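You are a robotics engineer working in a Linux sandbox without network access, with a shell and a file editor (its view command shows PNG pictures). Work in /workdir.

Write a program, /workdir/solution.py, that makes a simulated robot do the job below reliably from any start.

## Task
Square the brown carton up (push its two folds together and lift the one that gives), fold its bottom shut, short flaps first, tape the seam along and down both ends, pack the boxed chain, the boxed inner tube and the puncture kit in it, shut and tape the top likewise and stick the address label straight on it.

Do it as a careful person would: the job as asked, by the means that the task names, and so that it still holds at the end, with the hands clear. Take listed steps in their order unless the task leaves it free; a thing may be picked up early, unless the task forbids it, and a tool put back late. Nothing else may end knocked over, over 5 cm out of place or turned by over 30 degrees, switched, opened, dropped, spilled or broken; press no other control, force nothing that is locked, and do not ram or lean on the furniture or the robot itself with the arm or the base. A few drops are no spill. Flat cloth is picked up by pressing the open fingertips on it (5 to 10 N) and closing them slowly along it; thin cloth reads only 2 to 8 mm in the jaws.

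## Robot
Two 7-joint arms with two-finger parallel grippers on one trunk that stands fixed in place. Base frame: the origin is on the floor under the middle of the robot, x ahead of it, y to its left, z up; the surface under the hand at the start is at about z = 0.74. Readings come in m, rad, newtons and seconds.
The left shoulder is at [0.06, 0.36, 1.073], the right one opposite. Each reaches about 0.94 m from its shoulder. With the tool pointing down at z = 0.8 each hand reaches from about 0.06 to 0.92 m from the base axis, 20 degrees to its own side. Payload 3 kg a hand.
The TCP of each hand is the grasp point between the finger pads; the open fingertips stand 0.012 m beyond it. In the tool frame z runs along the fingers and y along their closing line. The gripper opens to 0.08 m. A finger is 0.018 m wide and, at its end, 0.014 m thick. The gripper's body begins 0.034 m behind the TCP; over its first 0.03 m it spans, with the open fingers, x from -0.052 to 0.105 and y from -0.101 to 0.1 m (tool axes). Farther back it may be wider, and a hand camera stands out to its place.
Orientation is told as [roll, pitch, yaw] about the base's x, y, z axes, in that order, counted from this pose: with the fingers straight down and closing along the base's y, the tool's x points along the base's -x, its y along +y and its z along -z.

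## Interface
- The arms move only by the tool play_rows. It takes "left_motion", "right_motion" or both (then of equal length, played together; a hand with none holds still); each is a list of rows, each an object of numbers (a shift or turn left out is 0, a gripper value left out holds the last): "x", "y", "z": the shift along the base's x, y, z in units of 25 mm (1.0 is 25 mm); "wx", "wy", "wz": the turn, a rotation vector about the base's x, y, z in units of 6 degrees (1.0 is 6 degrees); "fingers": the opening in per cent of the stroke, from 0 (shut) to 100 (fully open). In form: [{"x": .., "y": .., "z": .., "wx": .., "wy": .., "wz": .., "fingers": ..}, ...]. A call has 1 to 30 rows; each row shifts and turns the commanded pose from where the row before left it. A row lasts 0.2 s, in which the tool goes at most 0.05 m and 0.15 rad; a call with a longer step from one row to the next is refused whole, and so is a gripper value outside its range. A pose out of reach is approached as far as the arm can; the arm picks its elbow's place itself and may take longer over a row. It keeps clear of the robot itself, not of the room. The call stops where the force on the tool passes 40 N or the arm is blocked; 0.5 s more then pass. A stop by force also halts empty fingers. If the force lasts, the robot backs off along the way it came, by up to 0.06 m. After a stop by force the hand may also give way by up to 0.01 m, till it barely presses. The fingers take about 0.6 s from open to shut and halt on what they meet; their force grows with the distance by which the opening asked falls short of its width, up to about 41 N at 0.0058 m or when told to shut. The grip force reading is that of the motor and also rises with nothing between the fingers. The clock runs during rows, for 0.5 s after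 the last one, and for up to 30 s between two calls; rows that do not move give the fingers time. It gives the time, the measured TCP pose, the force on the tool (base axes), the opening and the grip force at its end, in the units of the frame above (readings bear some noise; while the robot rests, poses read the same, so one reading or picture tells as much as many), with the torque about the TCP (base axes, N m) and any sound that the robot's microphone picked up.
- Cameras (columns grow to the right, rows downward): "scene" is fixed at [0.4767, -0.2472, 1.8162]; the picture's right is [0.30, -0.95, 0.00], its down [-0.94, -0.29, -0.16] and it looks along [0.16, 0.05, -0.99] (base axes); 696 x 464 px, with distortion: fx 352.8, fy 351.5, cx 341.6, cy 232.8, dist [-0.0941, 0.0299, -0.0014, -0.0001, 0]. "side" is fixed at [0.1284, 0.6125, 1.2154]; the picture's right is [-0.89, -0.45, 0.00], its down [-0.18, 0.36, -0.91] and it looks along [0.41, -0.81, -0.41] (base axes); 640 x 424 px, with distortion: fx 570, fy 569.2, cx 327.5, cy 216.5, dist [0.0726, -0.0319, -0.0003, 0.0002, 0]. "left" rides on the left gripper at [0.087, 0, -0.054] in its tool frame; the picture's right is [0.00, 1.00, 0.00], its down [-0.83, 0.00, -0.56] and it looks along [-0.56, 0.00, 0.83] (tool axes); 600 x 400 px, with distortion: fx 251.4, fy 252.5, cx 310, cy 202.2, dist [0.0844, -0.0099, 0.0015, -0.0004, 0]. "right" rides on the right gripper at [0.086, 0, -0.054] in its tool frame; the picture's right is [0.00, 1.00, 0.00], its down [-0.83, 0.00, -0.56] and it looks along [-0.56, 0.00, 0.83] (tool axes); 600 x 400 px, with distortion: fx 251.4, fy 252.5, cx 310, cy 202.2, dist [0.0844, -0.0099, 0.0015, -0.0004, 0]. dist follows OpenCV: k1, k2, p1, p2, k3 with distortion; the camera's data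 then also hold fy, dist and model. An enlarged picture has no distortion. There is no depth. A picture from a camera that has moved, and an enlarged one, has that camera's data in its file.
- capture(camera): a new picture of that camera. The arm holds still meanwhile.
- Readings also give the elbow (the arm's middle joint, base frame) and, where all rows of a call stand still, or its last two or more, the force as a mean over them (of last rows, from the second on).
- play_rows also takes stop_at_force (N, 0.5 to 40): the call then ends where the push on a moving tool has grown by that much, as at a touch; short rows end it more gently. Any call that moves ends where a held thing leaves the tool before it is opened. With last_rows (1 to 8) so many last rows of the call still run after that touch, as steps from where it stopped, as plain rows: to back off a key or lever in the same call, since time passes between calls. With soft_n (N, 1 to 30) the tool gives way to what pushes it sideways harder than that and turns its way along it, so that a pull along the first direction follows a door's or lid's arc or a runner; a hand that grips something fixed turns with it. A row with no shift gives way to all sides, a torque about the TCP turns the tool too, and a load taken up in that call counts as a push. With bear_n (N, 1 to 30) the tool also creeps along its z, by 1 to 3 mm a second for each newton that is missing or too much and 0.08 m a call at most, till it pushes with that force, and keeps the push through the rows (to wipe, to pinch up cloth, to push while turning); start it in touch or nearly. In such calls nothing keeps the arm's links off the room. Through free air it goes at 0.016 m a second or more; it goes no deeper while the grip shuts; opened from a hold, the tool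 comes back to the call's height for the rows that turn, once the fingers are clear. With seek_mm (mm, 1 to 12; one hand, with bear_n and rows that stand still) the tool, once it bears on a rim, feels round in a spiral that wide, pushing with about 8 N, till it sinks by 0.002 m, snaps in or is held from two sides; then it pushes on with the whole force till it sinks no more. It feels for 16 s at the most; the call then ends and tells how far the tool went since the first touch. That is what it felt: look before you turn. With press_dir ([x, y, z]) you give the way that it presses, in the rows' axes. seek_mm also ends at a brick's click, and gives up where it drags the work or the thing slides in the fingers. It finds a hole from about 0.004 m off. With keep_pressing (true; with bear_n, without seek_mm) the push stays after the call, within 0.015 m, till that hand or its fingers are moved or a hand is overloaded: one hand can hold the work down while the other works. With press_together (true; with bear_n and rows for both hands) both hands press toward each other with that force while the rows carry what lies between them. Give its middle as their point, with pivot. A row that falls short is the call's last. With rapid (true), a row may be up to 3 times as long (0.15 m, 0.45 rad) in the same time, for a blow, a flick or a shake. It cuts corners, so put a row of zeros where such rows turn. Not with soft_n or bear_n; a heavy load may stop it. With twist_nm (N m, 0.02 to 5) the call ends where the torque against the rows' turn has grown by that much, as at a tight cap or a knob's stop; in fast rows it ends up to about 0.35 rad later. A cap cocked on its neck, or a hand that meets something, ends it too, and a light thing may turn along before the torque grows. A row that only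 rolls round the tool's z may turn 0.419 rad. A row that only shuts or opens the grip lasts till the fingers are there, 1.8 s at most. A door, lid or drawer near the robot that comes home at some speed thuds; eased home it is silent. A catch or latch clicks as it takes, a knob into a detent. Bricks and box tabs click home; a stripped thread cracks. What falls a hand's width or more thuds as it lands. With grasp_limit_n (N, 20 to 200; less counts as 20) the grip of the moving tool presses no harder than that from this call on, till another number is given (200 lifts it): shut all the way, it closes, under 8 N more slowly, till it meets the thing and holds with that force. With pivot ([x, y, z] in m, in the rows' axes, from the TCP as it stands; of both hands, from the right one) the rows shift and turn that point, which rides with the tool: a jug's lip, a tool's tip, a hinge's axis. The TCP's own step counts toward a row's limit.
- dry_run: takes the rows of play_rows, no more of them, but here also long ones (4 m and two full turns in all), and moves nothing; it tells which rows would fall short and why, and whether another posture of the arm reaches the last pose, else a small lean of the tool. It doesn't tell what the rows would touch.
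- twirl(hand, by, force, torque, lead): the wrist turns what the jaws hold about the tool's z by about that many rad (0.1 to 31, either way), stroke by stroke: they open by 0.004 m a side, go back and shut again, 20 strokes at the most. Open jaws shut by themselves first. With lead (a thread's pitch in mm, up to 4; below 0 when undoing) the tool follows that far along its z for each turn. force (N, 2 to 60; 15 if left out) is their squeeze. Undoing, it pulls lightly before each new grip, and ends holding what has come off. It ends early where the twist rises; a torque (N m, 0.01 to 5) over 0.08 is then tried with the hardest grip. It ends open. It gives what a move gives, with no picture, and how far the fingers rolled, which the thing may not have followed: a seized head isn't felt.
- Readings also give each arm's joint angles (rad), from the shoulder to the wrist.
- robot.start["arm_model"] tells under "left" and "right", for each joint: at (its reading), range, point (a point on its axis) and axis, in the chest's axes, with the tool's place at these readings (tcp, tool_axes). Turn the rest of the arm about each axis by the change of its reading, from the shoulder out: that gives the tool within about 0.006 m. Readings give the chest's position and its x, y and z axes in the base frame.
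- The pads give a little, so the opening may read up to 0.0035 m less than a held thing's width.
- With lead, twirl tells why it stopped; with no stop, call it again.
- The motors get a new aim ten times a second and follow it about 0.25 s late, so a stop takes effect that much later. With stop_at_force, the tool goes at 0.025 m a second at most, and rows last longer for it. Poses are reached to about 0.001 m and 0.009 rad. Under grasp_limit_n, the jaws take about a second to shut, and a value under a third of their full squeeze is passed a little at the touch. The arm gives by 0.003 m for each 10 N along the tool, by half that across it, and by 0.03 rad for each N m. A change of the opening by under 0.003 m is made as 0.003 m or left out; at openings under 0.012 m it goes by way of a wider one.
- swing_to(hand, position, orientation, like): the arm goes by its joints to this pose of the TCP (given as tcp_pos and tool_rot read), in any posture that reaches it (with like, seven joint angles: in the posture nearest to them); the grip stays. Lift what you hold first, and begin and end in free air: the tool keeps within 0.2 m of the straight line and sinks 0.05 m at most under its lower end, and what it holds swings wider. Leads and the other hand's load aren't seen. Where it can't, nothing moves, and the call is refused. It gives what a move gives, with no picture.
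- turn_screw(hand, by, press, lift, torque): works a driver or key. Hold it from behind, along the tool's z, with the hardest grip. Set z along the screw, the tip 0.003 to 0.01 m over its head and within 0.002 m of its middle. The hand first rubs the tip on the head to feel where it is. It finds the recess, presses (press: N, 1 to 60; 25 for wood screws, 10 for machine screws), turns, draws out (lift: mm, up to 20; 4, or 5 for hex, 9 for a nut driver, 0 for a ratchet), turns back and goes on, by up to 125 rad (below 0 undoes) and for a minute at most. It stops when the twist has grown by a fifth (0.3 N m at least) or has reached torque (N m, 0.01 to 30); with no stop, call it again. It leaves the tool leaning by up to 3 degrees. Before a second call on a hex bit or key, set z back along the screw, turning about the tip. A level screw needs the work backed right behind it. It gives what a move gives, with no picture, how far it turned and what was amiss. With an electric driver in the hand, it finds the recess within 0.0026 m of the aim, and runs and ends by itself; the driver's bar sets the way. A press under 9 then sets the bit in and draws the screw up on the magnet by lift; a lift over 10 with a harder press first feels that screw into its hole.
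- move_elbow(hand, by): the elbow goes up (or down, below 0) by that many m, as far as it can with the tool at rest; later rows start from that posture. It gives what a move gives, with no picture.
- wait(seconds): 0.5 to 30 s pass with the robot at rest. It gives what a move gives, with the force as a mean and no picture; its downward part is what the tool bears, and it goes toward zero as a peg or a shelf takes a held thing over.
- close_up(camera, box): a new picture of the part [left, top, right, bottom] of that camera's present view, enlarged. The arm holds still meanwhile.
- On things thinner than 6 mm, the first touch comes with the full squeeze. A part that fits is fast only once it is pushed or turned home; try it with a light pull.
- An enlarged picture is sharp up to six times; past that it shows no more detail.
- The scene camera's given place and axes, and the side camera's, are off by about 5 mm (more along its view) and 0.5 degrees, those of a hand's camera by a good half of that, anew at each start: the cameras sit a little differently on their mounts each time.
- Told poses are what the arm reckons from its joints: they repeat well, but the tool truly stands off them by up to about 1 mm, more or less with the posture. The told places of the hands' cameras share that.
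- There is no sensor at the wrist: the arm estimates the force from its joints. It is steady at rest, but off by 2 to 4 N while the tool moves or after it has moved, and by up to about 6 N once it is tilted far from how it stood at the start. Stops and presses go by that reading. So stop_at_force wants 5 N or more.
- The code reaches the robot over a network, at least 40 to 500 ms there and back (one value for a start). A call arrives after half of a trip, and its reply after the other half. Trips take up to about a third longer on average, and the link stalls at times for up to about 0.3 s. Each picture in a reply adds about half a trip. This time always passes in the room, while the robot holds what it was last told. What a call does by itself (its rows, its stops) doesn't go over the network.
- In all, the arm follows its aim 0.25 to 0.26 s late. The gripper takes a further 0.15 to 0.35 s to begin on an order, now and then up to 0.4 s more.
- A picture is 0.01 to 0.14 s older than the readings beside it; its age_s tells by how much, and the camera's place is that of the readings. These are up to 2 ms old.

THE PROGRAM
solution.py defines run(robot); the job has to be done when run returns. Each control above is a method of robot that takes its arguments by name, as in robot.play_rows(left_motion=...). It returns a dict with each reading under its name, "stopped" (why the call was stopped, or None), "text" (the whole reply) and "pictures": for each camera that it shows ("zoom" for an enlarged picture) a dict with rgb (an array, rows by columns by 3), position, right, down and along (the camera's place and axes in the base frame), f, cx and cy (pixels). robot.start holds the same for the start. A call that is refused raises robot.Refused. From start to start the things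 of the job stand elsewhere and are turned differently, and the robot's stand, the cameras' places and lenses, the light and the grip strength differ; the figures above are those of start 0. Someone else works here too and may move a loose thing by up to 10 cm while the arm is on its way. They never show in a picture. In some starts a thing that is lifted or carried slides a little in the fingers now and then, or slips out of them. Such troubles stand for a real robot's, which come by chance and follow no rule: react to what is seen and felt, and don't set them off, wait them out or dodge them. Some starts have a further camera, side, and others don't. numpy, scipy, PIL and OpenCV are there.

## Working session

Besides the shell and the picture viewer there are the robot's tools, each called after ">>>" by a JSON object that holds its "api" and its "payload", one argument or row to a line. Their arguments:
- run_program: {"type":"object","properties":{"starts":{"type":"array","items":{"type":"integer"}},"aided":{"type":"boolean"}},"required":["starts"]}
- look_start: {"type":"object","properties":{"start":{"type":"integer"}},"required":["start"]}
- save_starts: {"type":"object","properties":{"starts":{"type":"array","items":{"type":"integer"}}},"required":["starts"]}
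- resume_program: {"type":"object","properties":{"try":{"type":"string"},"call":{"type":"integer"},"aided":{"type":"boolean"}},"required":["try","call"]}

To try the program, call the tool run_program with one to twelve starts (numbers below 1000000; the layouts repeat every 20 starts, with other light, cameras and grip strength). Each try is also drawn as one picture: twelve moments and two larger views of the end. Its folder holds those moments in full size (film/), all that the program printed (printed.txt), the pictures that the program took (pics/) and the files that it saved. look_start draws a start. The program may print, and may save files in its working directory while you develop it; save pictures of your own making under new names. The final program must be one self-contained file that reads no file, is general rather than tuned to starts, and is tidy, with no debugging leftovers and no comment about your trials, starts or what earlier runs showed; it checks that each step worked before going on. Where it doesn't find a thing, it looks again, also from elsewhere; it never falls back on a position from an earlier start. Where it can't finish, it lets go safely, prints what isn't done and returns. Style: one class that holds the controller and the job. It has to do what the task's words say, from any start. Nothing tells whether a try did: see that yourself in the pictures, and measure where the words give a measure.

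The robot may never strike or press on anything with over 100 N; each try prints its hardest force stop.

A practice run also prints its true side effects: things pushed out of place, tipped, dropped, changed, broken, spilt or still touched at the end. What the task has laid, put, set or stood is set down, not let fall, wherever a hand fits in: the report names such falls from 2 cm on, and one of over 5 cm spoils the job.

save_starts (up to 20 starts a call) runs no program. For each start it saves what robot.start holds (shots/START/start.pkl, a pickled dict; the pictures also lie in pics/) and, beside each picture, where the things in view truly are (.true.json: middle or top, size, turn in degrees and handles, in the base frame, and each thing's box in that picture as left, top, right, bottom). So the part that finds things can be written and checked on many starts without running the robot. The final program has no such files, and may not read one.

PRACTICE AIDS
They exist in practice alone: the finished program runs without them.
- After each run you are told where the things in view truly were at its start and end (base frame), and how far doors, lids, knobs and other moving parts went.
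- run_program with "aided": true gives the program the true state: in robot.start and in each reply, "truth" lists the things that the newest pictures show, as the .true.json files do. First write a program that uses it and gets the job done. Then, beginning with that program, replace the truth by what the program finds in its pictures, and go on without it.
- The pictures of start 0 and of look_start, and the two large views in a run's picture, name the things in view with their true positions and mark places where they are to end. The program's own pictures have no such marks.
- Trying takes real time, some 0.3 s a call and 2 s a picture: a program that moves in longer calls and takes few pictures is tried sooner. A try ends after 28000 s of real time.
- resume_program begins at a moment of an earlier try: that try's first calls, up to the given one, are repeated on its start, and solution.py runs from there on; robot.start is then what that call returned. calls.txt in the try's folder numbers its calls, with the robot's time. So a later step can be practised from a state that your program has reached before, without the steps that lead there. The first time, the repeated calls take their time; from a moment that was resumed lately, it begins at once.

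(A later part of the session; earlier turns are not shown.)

```bash
cd /workdir && cat src/a_head.py src/a_paths.py
```

```text
"""Erect, pack, tape and label a carton with a two-armed robot.

Places are (x, y, heading in degrees) on the table. A hand pose is (TCP position,
tool axes as columns). A box is (centre, axes as columns, half sizes). Shapes and
hand paths are laid out in a thing's own frame, with heights above the table.
"""
import contextlib
import functools
import itertools
import math
import re
from types import SimpleNamespace

import cv2
import numpy as np
from scipy.optimize import least_squares
from scipy.spatial.transform import Rotation

X, Y, Z = EYE = np.eye(3)
TABLE = 0.74
SIDE = {"left": 1, "right": -1}
STROKE = 0.08                                     # full opening of the jaws
CAMERA = np.array([0.087, 0, -0.054])             # in the tool frame
ROW_UNITS = np.repeat([0.025, math.radians(6)], 3)

# The carton, measured between the middles of its boards.
LENGTH, WIDTH, WALL, FLAP, BOARD = 0.224, 0.154, 0.091, 0.076, 0.004
FOLDS = 0.37                                      # fold to fold, lying flat
HINGE = {"inverted": FLAP + WALL, "upright": WALL + BOARD / 2}   # upper long flaps

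KIT, CHAIN, TUBE = "puncture kit", "boxed chain", "boxed inner tube"
TRAY_NAME, LABEL_NAME, GUN, FLAT = "tray", "label", "tape gun", "flat carton"
GOODS = {KIT: (0.085, 0.040, 0.024), CHAIN: (0.115, 0.052, 0.026), TUBE: (0.110, 0.045, 0.045)}
CEILING = {FLAT: 0.11, "lying": 0.19, "inverted": 0.265, "on end": 0.255, "upright": 0.195}
TRAY, TRAY_FLOOR = (0.19, 0.26, 0.014), 0.004
LABEL, LABEL_HEIGHT, LABEL_STIFF = (0.114, 0.076), 0.075, 0.038
CARTON_FIT = 0.15                                 # the least fit that counts as seeing the carton

# The tape gun lying on its side, x from the handle toward the roller.
GUN_GRIP = np.array([-0.040, -0.0178, 0.027])
GUN_ROLLER = np.array([0.1418, -0.0481, 0.029])
GUN_HUB = np.array([0.0362, 0.0103, 0.054])

# Rough postures, from the shoulder to the wrist; the left arm's readings are mirrored.
BESIDE = (0.0, 0.6, 0.3, 1.9, 0.6, 0.9, -1.6)
ABOVE = (0.0, 0.3, 0.0, 2.2, 0.0, 0.7, 0.0)
WITH_GUN = (0.0, 0.6, 0.15, 1.64, 1.7, 1.26, 0.87)
WITH_LABEL = (-0.15, 0.61, 0.21, 1.97, -2.39, 0.3, 0.87)


class Failure(Exception):
    """A step could not be made to work."""


def vec(*values):
    return np.array(values, float)


def unit(v):
    return v / np.linalg.norm(v, axis=-1, keepdims=True)


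def sin(degrees):
    return np.sin(np.radians(degrees))


def cos(degrees):
    return np.cos(np.radians(degrees))


def wrap(degrees, middle=0.0, period=360.0):
    """The equivalent angle that is nearest to middle."""
    return (degrees - middle + period / 2) % period - period / 2 + middle


def rot(axis, degrees):
    return Rotation.from_rotvec(np.multiply.outer(np.radians(degrees), axis)).as_matrix()


def down(yaw):
    """Tool axes with the fingers pointing down."""
    return rot(Z, yaw) @ np.diag([-1.0, 1.0, -1.0])


def flank(side, lean, swing=0.0):
    """Tool axes on the +y or -y side of a thing: jaws along x, fingers leaning inward."""
    return rot(Y, -swing) @ rot(X, -side * lean) @ down(-side * 90)


def tip(point, axes, edge=0.0):
    """The hand pose that puts the fingertips (or an edge of them) at a point."""
    return point - axes @ vec(edge, 0, 0.012), axes


def origin(place):
    return vec(place[0], place[1], TABLE)


def placed(place, thing):
    """A hand pose or a box, from a thing's frame into the base frame."""
    turn = rot(Z, place[2])
    return (origin(place) + turn @ thing[0], turn @ thing[1], *thing[2:])


def seen_from(place, pose):
    """A pose, from the base frame into a thing's frame."""
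    turn = rot(Z, -place[2])
    return turn @ (pose[0] - origin(place)), turn @ pose[1]


def key_at(place, key):
    return {hand: placed(place, pose) for hand, pose in key.items()}


def shifted(place, x=0.0, y=0.0, heading=0.0):
    return vec(*(origin(place) + rot(Z, place[2]) @ vec(x, y, 0))[:2], place[2] + heading)


def block(x, y, z):
    """An axis-parallel box from its three ranges."""
    low, high = np.array([x, y, z], float).T
    return (low + high) / 2, EYE, (high - low) / 2


def hand_boxes(pose, gap):
    """Fingers, body, camera and wrist of a hand."""
    parts = [block((-0.03, 0.03), (-0.102, 0.102), (-0.1, -0.034)),
             block((-0.055, -0.03), (-0.02, 0.02), (-0.087, -0.046)),
             block((0.075, 0.113), (-0.018, 0.018), (-0.085, -0.052)),
             block((-0.088, 0.045), (-0.045, 0.045), (-0.155, -0.11)),
             block((-0.05, 0.05), (-0.05, 0.05), (-0.25, -0.155))]
    for s in (1, -1):
        parts += [block((-0.009, 0.009), sorted((s * gap / 2, s * (gap / 2 + 0.014))), (-0.01, 0.012)),
                  block((-0.011, 0.011), sorted((s * gap / 2, s * (gap / 2 + 0.026))), (-0.034, -0.01))]
    return [(pose[0] + pose[1] @ c, pose[1] @ axes, half) for c, axes, half in parts]


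def carton_boxes(stance, angles=(0, 0, 0, 0, 0)):
    """The boards of the squared carton.

    The angles are those of the upper flaps at -x, +x, -y and +y (0 is straight up,
    90 is shut) and the skew of the walls. Its length is along x, but along y when lying.
    """
    boards = []
    slant = rot(Z, angles[4])
    for i, s in enumerate((-1, 1)):
        walls = ((slant @ (s * Y * WIDTH / 2), rot(Z, s * 90), LENGTH, WALL, angles[2 + i]),
                 (s * X * LENGTH / 2, slant @ rot(Z, 90 - s * 90), WIDTH - BOARD, WALL - 2 * BOARD, angles[i]))
        for centre, axes, width, height, angle in walls:
            boards.append((centre, axes, vec(BOARD, width + BOARD, height) / 2))
            for up, bend in ((1, angle), (-1, 90 * (stance == "upright"))):
                flap = axes @ rot(Y, -up * bend)
                boards.append((centre + up * (Z * height + flap[:, 2] * FLAP) / 2, flap,
                               vec(BOARD, width - BOARD / 2, FLAP) / 2))
    if stance == "lying":
        turn, middle = rot(Z, -90) @ rot(X, 90), Z * (WIDTH * cos(angles[4]) + BOARD) / 2
    elif stance == "on end":
        turn, middle = rot(Y, -90), vec(BOARD / 2 - FLAP, 0, LENGTH + BOARD) / 2
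    else:
        turn, middle = EYE, Z * (HINGE[stance] - WALL / 2)
    return [(turn @ c + middle, turn @ axes, half) for c, axes, half in boards]


def flat_boxes():
    """The flat carton; the fold that gives is at -y."""
    boards, fold, slit = [], FOLDS / 2, (LENGTH - WIDTH) / 2
    for start, end, band, z in ((slit, fold, WALL / 2 - BOARD, (BOARD, 0.0105)), (-fold, slit, WALL / 2, (BOARD, 0.0125)),
                                (-slit, fold, WALL / 2, (0, BOARD)), (-fold, -slit, WALL / 2 - BOARD, (0, BOARD))):
        boards.append(block((-band, band), (start, end), z))
        boards += [block(sorted((s * band, s * (band + FLAP))), (start + 0.0028, end - 0.0028), z) for s in (1, -1)]
    return boards


def goods_boxes(name, floor=TRAY_FLOOR):
    size = vec(*GOODS[name])
    return [(Z * (floor + size[2] / 2), EYE, size / 2)]


def tray_boxes():
    x, y, z = TRAY[0] / 2, TRAY[1] / 2, (0, TRAY[2])
    return [box for s in (1, -1) for box in (block(sorted((s * x, s * (x - 0.008))), (-y, y), z),
                                             block((-x, x), sorted((s * y, s * (y - 0.008))), z))]


def label_boxes(height):
    return [(Z * height, EYE, vec(*LABEL, 0.0004) / 2)]


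def feeder_boxes():
    """The feeder, in the frame of the label that lies on it."""
    return [block((-0.034, 0.085), (-0.06, 0.06), (0, LABEL_HEIGHT - 0.001))]


def gun_boxes(under_handle=0.016):
    return [block((-0.152, -0.022), (-0.0288, -0.0068), (under_handle, 0.042)),
            block((-0.018, 0.09), (-0.044, 0.064), (0, 0.054)),
            block((0.09, 0.154), (-0.06, 0.0), (0, 0.054)),
            block((-0.045, -0.018), (-0.02, 0.032), (0, 0.02))]


SOLIDS = {name: goods_boxes(name) for name in GOODS} | {
    TRAY_NAME: [(Z * TRAY[2] / 2, EYE, vec(*TRAY) / 2)], GUN: gun_boxes(0),
    LABEL_NAME: feeder_boxes() + [block((-LABEL[0] / 2, 0), (-LABEL[1] / 2, LABEL[1] / 2), (0.03, LABEL_HEIGHT))]}


def outline(boxes, spacing=0.007, shortest=0.008):
    """Points along the edges of boxes, with the directions of those edges."""
    points, directions = [], []
    for centre, axes, half in boxes:
        for k in range(3):
            if 2 * half[k] < shortest:
                continue
            count = max(2, round(2 * half[k] / spacing))
            along = np.outer((2 * np.arange(count) + 1) / count - 1, axes[:, k] * half[k])
            a, b = (axes[:, j] * half[j] for j in range(3) if j != k)
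            for corner in (a + b, a - b, b - a, -a - b):
                points.append(centre + corner + along)
                directions.append(np.tile(axes[:, k], (count, 1)))
    return np.vstack(points), np.vstack(directions)


def shape(boxes, rings=(), colour=None):
    """What a camera sees of a thing: solid boxes, edges (also level rings) and the first box's colour."""
    points, directions = outline(boxes)
    for centre, radius in rings:
        angles = np.linspace(0, 360, round(radius * 1000), endpoint=False)
        spokes = rot(Z, angles) @ X
        points = np.vstack([points, centre + radius * spokes])
        directions = np.vstack([directions, np.cross(Z, spokes)])
    return SimpleNamespace(boxes=boxes, points=points, directions=directions, colour=colour)


def colours_of(rgb, usual):
    """Hue, saturation, and brightness as a multiple of the usual one."""
    hue, saturation, value = cv2.split(cv2.cvtColor(rgb.astype(np.float32), cv2.COLOR_RGB2HSV))
    return hue, saturation, value / usual


def tint(hue, span, saturation):
    return lambda h, s, v: (abs(wrap(h - hue)) < span) & (s > saturation)


def cloth_colour(h, s, v):
    return tint(10, 12, 0.55)(h, s, v) | tint(220, 25, 0.25)(h, s, v)


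SHAPES = {
    KIT: shape(goods_boxes(KIT), colour=tint(278, 35, 0.15)),
    CHAIN: shape(goods_boxes(CHAIN), colour=lambda h, s, v: tint(24, 12, 0.2)(h, s, v) & (v * (0.3 + s) > 1.05)),
    TUBE: shape(goods_boxes(TUBE), colour=tint(175, 35, 0.15)),
    GUN: shape(gun_boxes()[:1], [(GUN_HUB, 0.037), (GUN_HUB, 0.054), (vec(*GUN_ROLLER[:2], 0.055), 0.012)], tint(0, 13, 0.45)),
    LABEL_NAME: shape(label_boxes(LABEL_HEIGHT), colour=lambda h, s, v: (s < 0.28) & (v > 1.15)),
    TRAY_NAME: shape(tray_boxes()),
    FLAT: shape(flat_boxes())}


def hidden(points, eye, boxes):
    """Which points have a box between them and the eye."""
    blocked = np.zeros(len(points), bool)
    for centre, axes, half in boxes:
        start, way = (points - centre) @ axes, (eye - points) @ axes + 1e-12
        half = np.maximum(half - 0.0004, 0.0001)
        a, b = (-half - start) / way, (half - start) / way
        blocked |= np.maximum(np.minimum(a, b).max(1), 0) < np.minimum(np.maximum(a, b).min(1), 0.9)
    return blocked


def distance(points, boxes):
    """Signed distance from each point to the nearest box."""
    nearest = np.full(points.shape[:-1], 1.0)
    for centre, axes, half in boxes:
        outside = np.abs((points - centre) @ axes) - half
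        gap = np.linalg.norm(np.maximum(outside, 0), axis=-1) + np.minimum(outside.max(-1), 0)
        nearest = np.minimum(nearest, gap)
    return nearest


def spread(places, points):
    """The points of a thing in the base frame, for each of many places."""
    c, s = cos(places[:, 2:3]), sin(places[:, 2:3])
    x, y, z = points.T
    return np.stack(np.broadcast_arrays(places[:, :1] + c * x - s * y, places[:, 1:2] + s * x + c * y, z + TABLE), -1)


def lattice(middle, spans, steps):
    ranges = [m + step * np.arange(-round(span / step), round(span / step) + 1)
              for m, span, step in zip(middle, spans, steps)]
    return np.stack(np.meshgrid(*ranges, indexing="ij"), -1).reshape(-1, len(ranges))


# A key maps hands to (TCP position, tool axes, opening); a path is a list of keys.

def both(make):
    return {hand: make(side) for hand, side in SIDE.items()}


def raised(key, height):
    return {hand: (position + Z * height, *rest) for hand, (position, *rest) in key.items()}


def lookout(target, bearing, radius=0.25, height=0.28):
    """A hand pose whose camera looks at a point, which it sees clear of the fingers."""
    axes = down(bearing - 180) @ rot(Y, 26 - math.degrees(math.atan2(radius, height)))
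    return target + rot(Z, bearing) @ vec(radius, 0, height) - axes @ CAMERA, axes, STROKE


def parked(hand):
    return {hand: (vec(0.38, {"left": 0.38, "right": -0.5}[hand], 1.08), down(-60 * SIDE[hand]), STROKE)}


def other(hand):
    return "right" if hand == "left" else "left"


def dragging(half):
    """Fingertips on the walls of the flat carton."""
    return both(lambda s: (*tip(vec(0, s * half, 0.012), flank(s, 8)), 0.048))


def at_folds(left, right):
    """The fingertips' inner edges at the height of the flat carton's two hinges."""
    spots = {1: vec(0, left, 0.0045), -1: vec(0, right, 0.0095)}
    return both(lambda s: (*tip(spots[s], flank(s, 6 + 2 * s), -0.009), 0.048))


def squaring(fold=FOLDS / 2, span=FOLDS):
    """Paths that start the fold that gives, bend the carton well past square and ease it back."""
    def key(angle, roll, shift):
        squeeze = np.interp(angle, (2, 4, 6, 8, 10, 15, 25, 50), (8, 12, 14, 14, 12, 5, 3, 0)) / 1000
        left = vec(0, fold - shift, 0.0045 + 0.22 * sin(roll))
        diagonal = rot(X, roll) @ vec(0, -0.22 - 0.15 * cos(angle), 0.15 * sin(angle))
        right = left + diagonal + unit(diagonal) * (span - FOLDS - squeeze)
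        return {"left": (*tip(left, flank(1, max(8, angle - roll - 45)), -0.009), 0.048),
                "right": (*tip(right, flank(-1, min(4 + angle / 5, 8)), -0.009), 0.048)}

    start = [key(a, 0, max(0, a - 10) / 3000) for a in (2, 4, 6, 8, 10, 15, 25)]
    bend = [key(a, np.interp(a, (25, 50, 90, 135), (0, 5, 22, 47)), np.interp(a, (25, 135), (0.005, 0.11)))
            for a in range(30, 136, 5)]
    ease = [key(a, np.interp(a, (90, 135), (9, 47)), np.interp(a, (90, 135), (0.09, 0.11))) for a in range(130, 89, -5)]
    away = {"left": vec(0, 0.015, 0.02), "right": vec(0, -0.04, 0)}
    return start, bend, ease + [{hand: (p + away[hand], *rest) for hand, (p, *rest) in ease[-1].items()}]


def clamping(centre, half, lean, swing):
    """The fingertips of both hands on the two sides of a thing."""
    return both(lambda s: (*tip(centre + s * half * Y, flank(s, lean, swing), -0.009), 0.056))


def tumbling(size, grip, lean, swing, by, shift=0.0):
    """Paths that come up to a box, squeeze it, turn it a quarter about y, set it down and let go."""
    def key(angle, lift, spare):
        centre = vec(shift * angle / by, 0, (size[2] * cos(angle) + size[0] * abs(sin(angle))) / 2 + lift)
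        return clamping(centre + rot(Y, angle) @ grip, size[1] / 2 + spare, lean, swing - angle)

    return ([key(0, 0.02, 0.022), key(0, 0, 0.015)], [key(0, 0, -0.004)],
            [key(a, 0.012, -0.004) for a in np.linspace(0, by, 10)], [key(by, 0, -0.004)], [key(by, 0, 0.022)])


def standing_up(swing, skew=0.0):
    """The lying carton goes onto its top flaps."""
    return tumbling((2 * FLAP + WALL - 0.002, LENGTH + BOARD, WIDTH + BOARD), vec(0, 0.035 * sin(skew), 0.035), 45, swing, 90)


def turning_over():
    """The carton goes from its top flaps onto one end, and from there onto its bottom."""
    length, width, height = LENGTH + BOARD, WIDTH + BOARD, HINGE["inverted"] + BOARD / 2
    return (tumbling((length, width, height), vec(0, 0, 0.0375), 41, -62, -90),
            tumbling((height, width, length), vec(-0.0095, 0, 0), 41, -65, -90, 0.03))


def short_fold(stance, angle, radius, spare=0.0, yaws=(-90, 90)):
    """One finger of each upright hand on a short flap: the left at -x, the right at +x."""
    def pose(s):
        along, normal = vec(s * sin(angle), 0, cos(angle)), vec(-s * cos(angle), 0, sin(angle))
        point = vec(-s * LENGTH / 2, 0, HINGE[stance] - BOARD) + along * radius + normal * (0.002 + spare)
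        return (*tip(point - s * X * np.interp(angle, (90, 105), (0.054, 0.04)), down(yaws[s < 0])), STROKE)

    return both(pose)


def long_fold(stance, angle, radius=0.055, spare=0.0, outward=False):
    """The fingertips of each hand on the outside of a long flap, or on its inside to bend it outward."""
    def pose(s):
        lean = np.interp(-angle, (0, 40, 90), (22, 15, 8)) if outward else np.interp(angle, (-40, 0), (40, 32))
        axes, hinge = flank(s, lean), vec(0, s * WIDTH / 2, HINGE[stance])
        along, normal = vec(0, -s * sin(angle), cos(angle)), vec(0, s * cos(angle), sin(angle)) * (-1 if outward else 1)
        if angle <= -lean and not outward:
            return hinge + along * 0.075 + normal * 0.002 + axes @ vec(0.009 + spare, 0, 0.003), axes, STROKE
        thickness = 0.009 * (abs(normal @ axes[:, 0]) + abs(normal @ axes[:, 2]))
        return hinge + along * radius + normal * (0.002 + thickness + spare) - axes[:, 2] * 0.003, axes, STROKE

    return both(pose)


def splaying():
    """Paths that bend the long top flaps far outward, and leave them again."""
    arc = ((0, 0.06), (10, 0.06), (20, 0.06), (35, 0.055), (50, 0.055), (65, 0.055), (80, 0.05), (95, 0.05),
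           (110, 0.05), (125, 0.05), (135, 0.05))
    return ([long_fold("upright", 0, r, 0.008, True) for r in (0.11, 0.06)]
            + [long_fold("upright", -a, r, 0, True) for a, r in arc],
            [long_fold("upright", -a, 0.05, 0.005, True) for a in (120, 105, 90, 75, 60)])


def scooping(hand):
    """A hand gets under a splayed long flap and brings it up and over."""
    position, axes, opening = long_fold("upright", -85, spare=0.008)[hand]
    return ([{hand: (position - axes[:, 2] * back + Z * up, axes, opening)} for back, up in ((0.05, 0.06), (0.05, 0), (0, 0))]
            + [{hand: long_fold("upright", a)[hand]} for a in (-80, -65, -50, -40, -25, -10, 0, 15, 30, 45, 60)])


def holding(x, y, height, axes, opening=STROKE):
    """The outer edges of the fingertips at a point."""
    return (*tip(vec(x, y, height), axes, 0.009), opening)


def gun_at(x, height, pitch, y=0.0):
    """The right hand holds the gun on edge, with its roller at a point."""
    axes = rot(Y, pitch) @ np.column_stack([-Z, X, -Y])
    return {"right": (vec(x, y, height) + axes @ (GUN_GRIP - GUN_ROLLER), axes @ down(0), None)}


def taping(stance, lift=0.0):
    """The gun's paths: beside the far end, up it, to the middle, on to the near end, down it, the cut, away.

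    On the upright carton the tails stop half way down, where those of the bottom begin.
    """
    def path(*stations):
        return [gun_at(x, HINGE[stance] + BOARD / 2 + lift + z, pitch) for x, z, pitch in stations]

    start, end = (-0.056, -0.053) if stance == "inverted" else (-0.044, -0.039)
    return SimpleNamespace(
        far_end=path((0.148, 0.04, 0), (0.142, start, 0), (0.1225, start, 0)),
        rise=path((0.1225, start, 0), (0.1225, 0, 0), (0.1235, 0.008, 0), (0.119, 0.014, 0), (0.106, 0.0145, 0), (0.104, 0.008, 0)),
        first_half=path((0, 0.008, 0)),
        second_half=path(*((x, 0.008, x * 58 / 0.108) for x in np.linspace(0, -0.108, 13))),
        descent=path((-0.113, 0.011, -58), (-0.124, 0.006, -58), (-0.128, -0.004, -58), (-0.125, -0.012, -58),
                     (-0.1215, -0.014, -58), (-0.1215, end, -58)),
        cut=path((-0.122, end, -51), (-0.123, end, -44), (-0.125, end, -36), (-0.127, end, -30), (-0.128, end, -23)),
        away=path((-0.17, end, -30), (-0.17, 0.04, -25)))


def lowering(name, hand):
    """Where a hand lets go of a thing in the carton: the kit at the near end, the other two stacked in the middle."""
    x, floor, roll = {KIT: (-0.033, 0.008, 28), CHAIN: (0.001, 0.005, 0), TUBE: (0.001, 0.031, 0)}[name]
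    _, width, height = GOODS[name]
    z = floor + (height - 0.002) * cos(roll) + width / 2 * sin(roll)
    return {hand: (vec(x, 0, z), rot(Y, roll) @ down(-90 * SIDE[hand]) @ rot(Y, 15), None)}


def grasping(name, hand, yaw, floor=TRAY_FLOOR):
    """The open jaws round the top of a thing that is to be packed."""
    _, width, height = GOODS[name]
    return {hand: (Z * (floor + height - 0.002), down(yaw) @ rot(Y, 15), width + 0.018)}


def pinching_ends(opening):
    """The jaws of both hands round the short flaps of the upright carton."""
    return both(lambda s: (vec(-s * LENGTH / 2, s * 0.045, 0.152), down(-s * 90), opening))


def label_hand(point, pitch, opening=None):
    """The right hand with its jaws one above the other, pointing along +x and down."""
    return {"right": (point, rot(Y, -pitch) @ down(90), opening)}


def peeling(height=LABEL_HEIGHT):
    """The way of the jaws round the label's free end."""
    edge = vec(-LABEL[0] / 2, 0, height)
    return [label_hand(edge + vec(x, 0, z), 45, opening) for x, z, opening in
            ((-0.0177, 0.0297, 0.04), (0.0035, 0.0085, 0.04), (0.0125, 0.0255, 0.04))]


def laying(top):
    """The label's far end touches first; then the hand sinks and lays the rest down."""
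    far = vec(0.05, -0.036, top)
    return [label_hand(far + vec(-back, 0, up), pitch) for back, up, pitch in
            ((0.088, 0.12, 35), (0.086, 0.07, 35), (0.094, 0.05, 45), (0.102, 0.022, 55))]


def work(boxes, *parts, errand=None, overhang=0.03):
    """What a piece of work asks of the carton's place.

    parts are (path, rough posture); an errand is a path in the base frame that must pass the carton.
    """
    hands = [box for path, _ in parts for key in path for p, axes, opening in key.values()
             for box in hand_boxes((p, axes), STROKE if opening is None else opening)]
    points = outline(hands + boxes, 0.012, 0)[0]
    points = points[np.argsort(points[:, 2])]
    points = points[np.unique(np.round(points[:, :2] / 0.012), axis=0, return_index=True)[1]]
    visitors = [box for key in errand or () for p, axes, _ in key.values() for box in hand_boxes((p, axes), STROKE)]
    return SimpleNamespace(parts=parts, low=points[points[:, 2] < 0.1], carton=outline(boxes, 0.015)[0],
                           visitors=visitors, overhang=overhang)
```

```bash
cd /workdir && cat src/b_arm.py src/c_see.py
```

```text
class CartonPacker:
    """The robot's controller and the job."""

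    def __init__(self, robot):
        self.robot, self.now = robot, dict(robot.start)
        self.arms = robot.start["arm_model"]
        self.chest = vec(*robot.start["chest position"]), np.transpose(robot.start["chest axes"])
        self.aim = {hand: self.pose(hand) for hand in SIDE}       # the poses that the rows shift
        self.mount = {hand: np.zeros(6) for hand in SIDE}         # errors of the cameras' told places
        self.load = {}                                            # hand -> (thing held, hand's pose on it)
        self.things, self.clutter, self.edge, self.gun_home = {}, [], 0.0, None
        self.place, self.stance, self.angles = None, FLAT, np.zeros(5)
        self.cuts = 0                                             # how often the tape was heard to part

    # ---------------------------------------------------------------------- arms

    def call(self, control, **arguments):
        reply = getattr(self.robot, control)(**arguments)
        self.now.update(reply)
        self.cuts += len(re.findall(r"\bsnap\b", reply.get("text", "")))
        return reply

    def pose(self, hand):
        return (vec(*self.now[hand + "_tcp_pos"]),
                Rotation.from_euler("xyz", self.now[hand + "_tool_rot"]).as_matrix() @ down(0))

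    def gap(self, hand):
        return self.now[hand + "_finger_gap"]

    def force(self, hand):
        return vec(*self.now[hand + "_force"])

    def move(self, path, place=None, speed=0.012, turn=0.1, slack=0.006, **options):
        """Play a path, with at most that speed and turn in a row; tells whether a touch ended it."""
        aim, rows = dict(self.aim), {hand: [] for key in path for hand in key}
        for key in path:
            key = key if place is None else key_at(place, key)
            steps = {hand: np.zeros(6) for hand in rows}
            for hand, (position, axes, _) in key.items():
                steps[hand] = np.r_[position - aim[hand][0], Rotation.from_matrix(axes @ aim[hand][1].T).as_rotvec()]
                aim[hand] = position, axes
            count = max(1, *(math.ceil(max(np.linalg.norm(step[:3]) / speed, np.linalg.norm(step[3:]) / turn) - 0.02)
                             for step in steps.values()))
            for hand, step in steps.items():
                row = dict(zip(("x", "y", "z", "wx", "wy", "wz"), (step / count / ROW_UNITS).tolist()))
                if hand in key and key[hand][2] is not None:
                    row["fingers"] = min(100.0, 100 * float(key[hand][2]) / STROKE)
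                rows[hand] += [row] * count
        short = {}
        for first in range(0, len(next(iter(rows.values()))), 30):
            reply = self.call("play_rows", **{hand + "_motion": some[first:first + 30] for hand, some in rows.items()}, **options)
            for hand, line in re.findall(r"(left|right) hand out of reach(.*)", reply["text"]):
                short[hand] = max(map(float, re.findall(r"short by ([\d.]+) m", line)), default=0.0)
            stopped = reply["stopped"] or ("a pose is out of reach" if max(short.values(), default=0) > slack else None)
            if stopped:
                break
        for hand in rows:
            self.aim[hand] = self.pose(hand) if stopped or hand in short or "bear_n" in options else aim[hand]
        if stopped and "as much as was asked" not in stopped:
            raise Failure(stopped)
        return bool(stopped)

    def gently(self, path, place=None, limit=9, **options):
        """Play a path on which the hands should meet no more than a small force."""
        if self.move(path, place, stop_at_force=limit, **options):
            raise Failure("a hand met something in its way")

    def step(self, shifts, **options):
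        """Shift hands along the base's axes."""
        return self.move([{hand: (self.aim[hand][0] + shift, self.aim[hand][1], None) for hand, shift in shifts.items()}],
                         **options)

    def grip(self, hands, opening, limit=200):
        self.call("play_rows", grasp_limit_n=limit,
                  **{hand + "_motion": [{"fingers": 100 * float(opening) / STROKE}] * 3 for hand in hands})

    def pause(self, seconds):
        self.call("wait", seconds=seconds)

    def swing(self, hand, pose, posture):
        """Take an arm by its joints to a pose, in about that posture."""
        self.call("swing_to", hand=hand, position=pose[0].tolist(), like=list(posture),
                  orientation=Rotation.from_matrix(pose[1] @ down(0).T).as_euler("xyz").tolist())
        self.aim[hand] = self.pose(hand)

    def reach_below(self, hand, axes):
        """How far a hand and its load reach below the TCP."""
        boxes = hand_boxes((np.zeros(3), axes), STROKE)
        if hand in self.load:
            name, (position, hold) = self.load[hand]
            boxes += [(axes @ hold.T @ (c - position), axes @ hold.T @ a, half) for c, a, half in SOLIDS[name]]
        return max(abs(a[2]) @ half - c[2] for c, a, half in boxes)

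    def travel(self, key, place=None, ceiling=None, speed=0.045, slack=0.008):
        """Bring hands to poses through the free air over the work, turning each the way its wrist can."""
        def attitude(hand, axes):
            tilt = Rotation.align_vectors([axes[:, 2]], [-Z])[0]
            level = tilt.inv().apply(axes[:, 1])
            return np.r_[tilt.as_rotvec(), wrap(math.degrees(math.atan2(-level[0], level[1])), -45 * SIDE[hand])]

        key = key if place is None else key_at(place, key)
        floor = TABLE + (ceiling or CEILING[self.stance])
        self.aim.update({hand: self.pose(hand) for hand in key})
        ends = {hand: (np.r_[self.aim[hand][0], attitude(hand, self.aim[hand][1])], np.r_[goal[0], attitude(hand, goal[1])])
                for hand, goal in key.items()}
        pieces = max(math.ceil(np.linalg.norm((b - a) * vec(0, 0, 0, 2, 2, 2, 0.025)) + 0.01) for a, b in ends.values())
        path = [{} for _ in range(pieces + 1)]
        for hand, (a, b) in ends.items():
            for number, between in enumerate(np.linspace(a, b, pieces + 1)):
                axes = Rotation.from_rotvec(between[3:6]).as_matrix() @ down(between[6])
                height = max(between[2], floor + self.reach_below(hand, axes))
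                path[number][hand] = vec(*between[:2], height), axes, key[hand][2] if number else None
        self.move(path, speed=speed, turn=0.14, slack=0.1)
        for hand in key:
            if abs(self.now[hand + "_joint angles"][2]) > 1.15 and hand not in self.load:
                self.raise_elbow(hand, floor)
        self.move([path[-1], key], speed=speed, turn=0.14, slack=slack)

    def raise_elbow(self, hand, floor):
        """Undo the drift of an elbow that has swung far to one side."""
        position, axes = self.pose(hand)
        position[2] = max(position[2], floor + self.reach_below(hand, axes) + 0.05)
        self.move([{hand: (position, axes, None)}], speed=0.04, slack=0.1)
        joints = self.now[hand + "_joint angles"]
        with contextlib.suppress(self.robot.Refused):
            self.swing(hand, self.pose(hand), (0, 0.3, 0.2, joints[3], 0, *joints[5:]))

    # ------------------------------------------------------------------ pictures

    def develop(self, hand, picture):
        """Turn a picture into a view: no distortion, with the camera's place."""
        rgb = np.ascontiguousarray(picture["rgb"], np.uint8)
        lens = np.array([[picture["f"], 0, picture["cx"]],
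                         [0, picture.get("fy", picture["f"]), picture["cy"]], [0, 0, 1.0]])
        valid = np.ones(rgb.shape[:2], np.uint8)
        if picture.get("dist") is not None:
            maps = cv2.initUndistortRectifyMap(lens, vec(*picture["dist"]), None, lens, rgb.shape[1::-1], cv2.CV_32F)
            rgb, valid = cv2.remap(rgb, *maps, cv2.INTER_CUBIC), cv2.remap(valid, *maps, cv2.INTER_NEAREST)
        view = SimpleNamespace(
            hand=hand, rgb=rgb, lens=lens, eye=vec(*picture["position"]), edges={},
            axes=np.column_stack([picture[k] for k in ("right", "down", "along")]),
            valid=cv2.erode(valid, np.ones((11, 11)), borderValue=0),
            robot=[box for h in SIDE for box in hand_boxes(self.pose(h), self.gap(h))])
        self.remount(view, self.mount[hand])
        return view

    @staticmethod
    def remount(view, error):
        view.eye = view.eye + view.axes @ error[:3]
        view.axes = view.axes @ Rotation.from_rotvec(error[3:]).as_matrix()

    @staticmethod
    def project(view, points):
        pixels = (points - view.eye) @ (view.axes @ view.lens.T)
        return (pixels[..., :2] / np.maximum(pixels[..., 2:], 1e-3)).astype(np.float32)

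    def sample(self, view, points):
        """The colours at a grid of points, and which of those are in plain sight."""
        pixels = self.project(view, points)
        if not hasattr(view, "clear"):
            view.clear = view.valid.copy()
            for box in view.robot:
                corners = outline([box], 0.02, 0)[0]
                corners = corners[(corners - view.eye) @ view.axes[:, 2] > 0.03]
                if len(corners):
                    cv2.fillConvexPoly(view.clear, cv2.convexHull(self.project(view, corners).astype(np.int32)), 0)
            view.clear = cv2.erode(view.clear, np.ones((9, 9)))
        return (cv2.remap(view.rgb, pixels, None, cv2.INTER_LINEAR),
                cv2.remap(view.clear, pixels, None, cv2.INTER_NEAREST) > 0)

    def plan_view(self, view, height, pitch):
        """The table as seen from straight above: its points, colours and visibility."""
        x, y = np.meshgrid(np.arange(0.15, 1.1, pitch), np.arange(-0.85, 0.6, pitch), indexing="ij")
        points = np.dstack([x, y, np.full(x.shape, TABLE + height)])
        rgb, seen = self.sample(view, points)
        return points, rgb, seen & (np.linalg.norm(points - view.eye, axis=-1) < 0.65)

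    def calibrate(self, views):
        """Find how the hand cameras sit on their mounts, from features that several views share."""
        sift = cv2.SIFT_create(1500, contrastThreshold=0.02)
        rays, marks = [], []
        for view in views:
            points, rgb, seen = self.plan_view(view, 0.03, 0.0012)
            grey = cv2.cvtColor(rgb, cv2.COLOR_RGB2GRAY)
            found = sift.detect(grey, cv2.erode(seen.astype(np.uint8), np.ones((9, 9))))
            found = list({k.pt: k for k in found if k.size < 14}.values())
            for k in found:
                k.angle = 0
            found, described = sift.compute(grey, found)
            spots = np.array([(k.pt[1], k.pt[0], 0) for k in found]) - (0.25, 0.25, 0)
            rays.append(unit(points[0, 0] + 0.0012 * spots - view.eye))
            marks.append(unit(described))

        def miss(eye_a, ray_a, eye_b, ray_b):
            return (unit(np.cross(ray_a, ray_b)) * (eye_b - eye_a)).sum(-1)

        matches = []
        for i, j in itertools.combinations(range(len(views)), 2):
            alike = marks[i] @ marks[j].T
            a, b = np.arange(len(alike)), alike.argmax(1)
            good = (alike.argmax(0)[b] == a) & (alike[a, b] > 0.88)
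            a, b = rays[i][a[good]], rays[j][b[good]]
            normal = np.cross(b, np.cross(a, b))
            height = views[i].eye[2] + a[:, 2] * (normal @ (views[j].eye - views[i].eye)) / (normal * a).sum(1)
            good = ((abs(miss(views[i].eye, a, views[j].eye, b)) < 0.018) & ((a * b).sum(1) < 0.99)
                    & (height > TABLE - 0.04) & (height < TABLE + 0.2))
            weight = min(1.0, 5 / math.sqrt(good.sum() + 1))
            matches += [(i, j, p @ views[i].axes, q @ views[j].axes, weight) for p, q in zip(a[good], b[good])]
        if len(matches) < 100:
            return False
        first, second, ray_a, ray_b, weight = (np.array(column) for column in zip(*matches))
        axes, eyes = np.array([v.axes for v in views]), np.array([v.eye for v in views])
        owner = [list(SIDE).index(v.hand) for v in views]
        mount_spread, arm_spread = vec(2, 2, 4, 4, 4, 4) / 1e3, vec(4, 4, 4, 8, 8, 8) / 1e4

        def residuals(x, scale):
            error = x[:12].reshape(2, 6)[owner] * mount_spread + x[12:].reshape(-1, 6) * arm_spread
            eye = eyes + np.einsum("nij,nj->ni", axes, error[:, :3])
            turned = axes @ Rotation.from_rotvec(error[:, 3:]).as_matrix()
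            e = miss(eye[first], np.einsum("nij,nj->ni", turned[first], ray_a),
                     eye[second], np.einsum("nij,nj->ni", turned[second], ray_b)) / scale
            return np.r_[weight * np.sign(e) * np.sqrt(np.log1p(e * e)) * scale / 0.0007, x]

        x = np.zeros(12 + 6 * len(views))
        for scale in (0.005, 0.002, 0.001, 0.0007):
            x = least_squares(residuals, x, max_nfev=8, args=(scale,)).x
        errors = dict(zip(SIDE, x[:12].reshape(2, 6) * mount_spread))
        for view in views:
            self.remount(view, errors[view.hand])
        self.mount = {h: self.mount[h] + errors[h] for h in SIDE}
        return True

    # ------------------------------------------------------------- fitting shapes

    @staticmethod
    def edge_maps(view, slack):
        """For 12 directions, how plainly an edge runs within slack pixels of each pixel."""
        if 0 not in view.edges:
            light = np.log(view.rgb.astype(np.float32) + 12)
            row, column = np.mgrid[-7:8, -7:8]
            strengths = []
            for angle in np.arange(12) * 15:
                along, across = column * cos(angle) + row * sin(angle), row * cos(angle) - column * sin(angle)
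                kernel = across * np.exp(-(along / 2.8) ** 2 / 2 - (across / 0.9) ** 2 / 2)
                strengths.append(np.linalg.norm(cv2.filter2D(light, -1, kernel / abs(kernel).sum() * 2), axis=-1))
            strengths = np.array(strengths)
            peak = cv2.dilate(strengths.max(0), np.ones((3, 3)))
            floor = 1.2 * np.median(strengths[:, view.valid > 0]) + 0.015
            background = np.array([cv2.blur(s, (9, 9)) for s in strengths])
            crisp = np.maximum(strengths - 0.7 * background, 0)
            view.edges[0] = (crisp / (crisp + floor) * (strengths / (peak + 1e-6)) ** 2 * view.valid).astype(np.float32)
        if slack not in view.edges:
            disc = cv2.getStructuringElement(cv2.MORPH_ELLIPSE, (2 * slack - 1,) * 2)
            view.edges[slack] = np.array([cv2.GaussianBlur(cv2.dilate(m, disc), (0, 0), 0.4 + slack / 2)
                                          for m in view.edges[0]])
        return view.edges[slack]

    def score(self, views, thing, places, slack=0.0, others=(), stride=1):
        """For each place, how much of the thing's visible outline lies on edges of the views."""
        middle = places.mean(0)
        solids = [placed(middle, box) for box in thing.boxes] + list(others)
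        near = np.ptp(places[:, :2], axis=0).max() < 0.05
        total, count = np.zeros(len(places)), np.zeros(len(places))
        for view in views:
            points = spread(middle[None], thing.points)[0]
            seen = np.flatnonzero(~hidden(points, view.eye, solids + (view.robot if near else [])))[::stride]
            if not len(seen):
                continue
            pixel = np.linalg.norm(points.mean(0) - view.eye) / view.lens[0, 0]
            maps = self.edge_maps(view, round(slack / pixel))
            height, width = maps.shape[1:]
            for part in np.array_split(np.arange(len(places)), 1 + len(places) // 4000):
                here = self.project(view, spread(places[part], thing.points[seen]))
                way = self.project(view, spread(places[part], (thing.points + 0.002 * thing.directions)[seen])) - here
                channel = np.round(np.arctan2(way[..., 1], way[..., 0]) * 12 / np.pi) % 12
                inside = ((here > 5) & (here < (width - 6, height - 6))).all(-1)
                rows = (here[..., 1] + channel * height).astype(np.float32)
                values = cv2.remap(maps.reshape(-1, width), here[..., 0], rows, cv2.INTER_LINEAR)
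                total[part] += (values * inside).sum(1)
                count[part] += inside.sum(1)
        return total / np.maximum(count, max(0.7 * count.max(), 10))

    def colour_match(self, views, thing, place):
        """1 if enough of a thing's top has its colour at this place, and less if not."""
        if thing.colour is None:
            return 1.0
        centre, _, half = thing.boxes[0]
        top = spread(place[None], centre + lattice((0, 0, 1), (0.9, 0.9, 0), (0.15, 0.15, 1)) * half)
        matches = [0.0]
        for view in views:
            rgb, seen = self.sample(view, top)
            if seen.mean() > 0.3:
                matches.append(thing.colour(*colours_of(rgb, np.median(view.rgb[::8, ::8].max(-1))))[seen].mean())
        return min(1.0, 0.4 + 3 * max(matches))

    def fit(self, views, thing, guess, reach=0.02, turn=6, others=()):
        """The place near a guess where a shape fits the views best, and how well it fits."""
        lever = np.linalg.norm(thing.points[:, :2], axis=1).max()

        def grid(step):
            return vec(step, step, np.degrees(step / lever))

        steps = [0.009, 0.0045, 0.002, 0.0007][reach < 0.05:]
        places = lattice(guess, (reach, reach, turn), grid(steps[0]))
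        scores = self.score(views, thing, places, 0.7 * steps[0], others, 1 + int(len(thing.points) * steps[0] / 1.5))
        results = []
        while len(results) < (3 if reach < 0.05 else 8) and scores.max() > 0:
            place = places[scores.argmax()]
            scores[(abs(places - place) < grid(1.6 * steps[0])).all(1)] = 0
            for span, step in zip(steps, steps[1:]):
                close = lattice(place, grid(span), grid(step))
                fine = self.score(views, thing, close, 0.7 * step * (step > 0.001), others)
                place = close[fine.argmax()]
            results.append((place, fine.max() * self.colour_match(views, thing, place)))
        return max(results, key=lambda result: result[1], default=(vec(*guess), 0.0))

    @staticmethod
    def patches(points, rgb, seen, wanted):
        """The places and sizes of the rectangles round the patches of a colour in a plan view."""
        mask = (wanted(*colours_of(rgb, np.median(rgb[seen].max(-1)))) & seen).astype(np.uint8)
        mask = cv2.morphologyEx(mask, cv2.MORPH_CLOSE, np.ones((5, 5)))
        mask = cv2.morphologyEx(mask, cv2.MORPH_OPEN, np.ones((5, 5)))
        pitch = points[1, 0, 0] - points[0, 0, 0]
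        for contour in cv2.findContours(mask, cv2.RETR_EXTERNAL, cv2.CHAIN_APPROX_SIMPLE)[0]:
            (column, row), size, angle = cv2.minAreaRect(contour)
            heading = wrap(90 * (size[0] > size[1]) - angle, 0, 180)
            yield vec(*points[0, 0, :2] + pitch * vec(row, column), heading), pitch * (np.sort(size)[::-1] + 1)

    def guesses(self, views, thing):
        """Rough places of a thing, from patches of its colour that have about its size."""
        found, (centre, _, half) = [], thing.boxes[0]
        for view in views:
            for place, size in self.patches(*self.plan_view(view, centre[2] + half[2], 0.002), thing.colour):
                found.append((abs(np.log(size / (2 * half[:2]))).sum(), place))
        places = []
        for misfit, place in sorted(found, key=lambda f: f[0]):
            if misfit < 1.3 and all(np.linalg.norm((place - other)[:2]) > 0.015 for other in places):
                places.append(place)
        return [shifted(place + (0, 0, flip), *-centre[:2]) for place in places[:4]
                for flip in ((0, 180) if centre[0] else (0,))]

    def recognise(self, name, views, hint, thing=None):
        """Where a thing is in the views, or None: first near the hint, then wherever else it may be."""
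        thing = thing or SHAPES[name]
        others = self.obstacles(without=(name, TRAY_NAME))
        enough = 0.36 if thing.colour else 0.24
        place, quality = self.fit(views, thing, hint, 0.014, 6, others)
        if quality < enough * 1.15:
            fits = [self.fit(views, thing, guess, 0.014, 12, others)
                    for guess in (self.guesses(views, thing) if thing.colour else ())]
            if max([q for _, q in fits], default=0) < enough:
                fits.append(self.fit(views, thing, hint, 0.15, 35, others))
            place, quality = max(fits + [(place, quality)], key=lambda f: f[1])
        self.quality = quality
        return vec(*place[:2], wrap(place[2], -90) if name == GUN else wrap(place[2], 0, 180)) if quality >= 0.85 * enough else None

    def read_table(self, views):
        """Find the table's front edge, and the heaps of cloth that the hands have to keep off."""
        layers = [self.plan_view(view, 0.0, 0.004) for view in views]
        points, seen = layers[0][0], np.array([layer[2] for layer in layers])
        colours = np.ma.array([layer[1] for layer in layers], mask=np.repeat(~seen[..., None], 3, -1))
        rgb, seen = np.ma.median(colours, axis=0).filled(0).astype(np.uint8), seen.any(0)
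        middle = seen & (abs(points[..., 1] + 0.12) < 0.4)
        wood = (middle & tint(30, 14, 0.33)(*colours_of(rgb, 1))).sum(1) / (middle.sum(1) + 20)
        self.edge = points[np.argmax(np.convolve(wood > 0.5, np.ones(6), "valid") == 6), 0, 0] - 0.004
        self.clutter = [placed(place, (Z * 0.021, EYE, vec(*size, 0.042) / 2))
                        for place, size in self.patches(points, rgb, seen, cloth_colour) if size[1] > 0.11]
```

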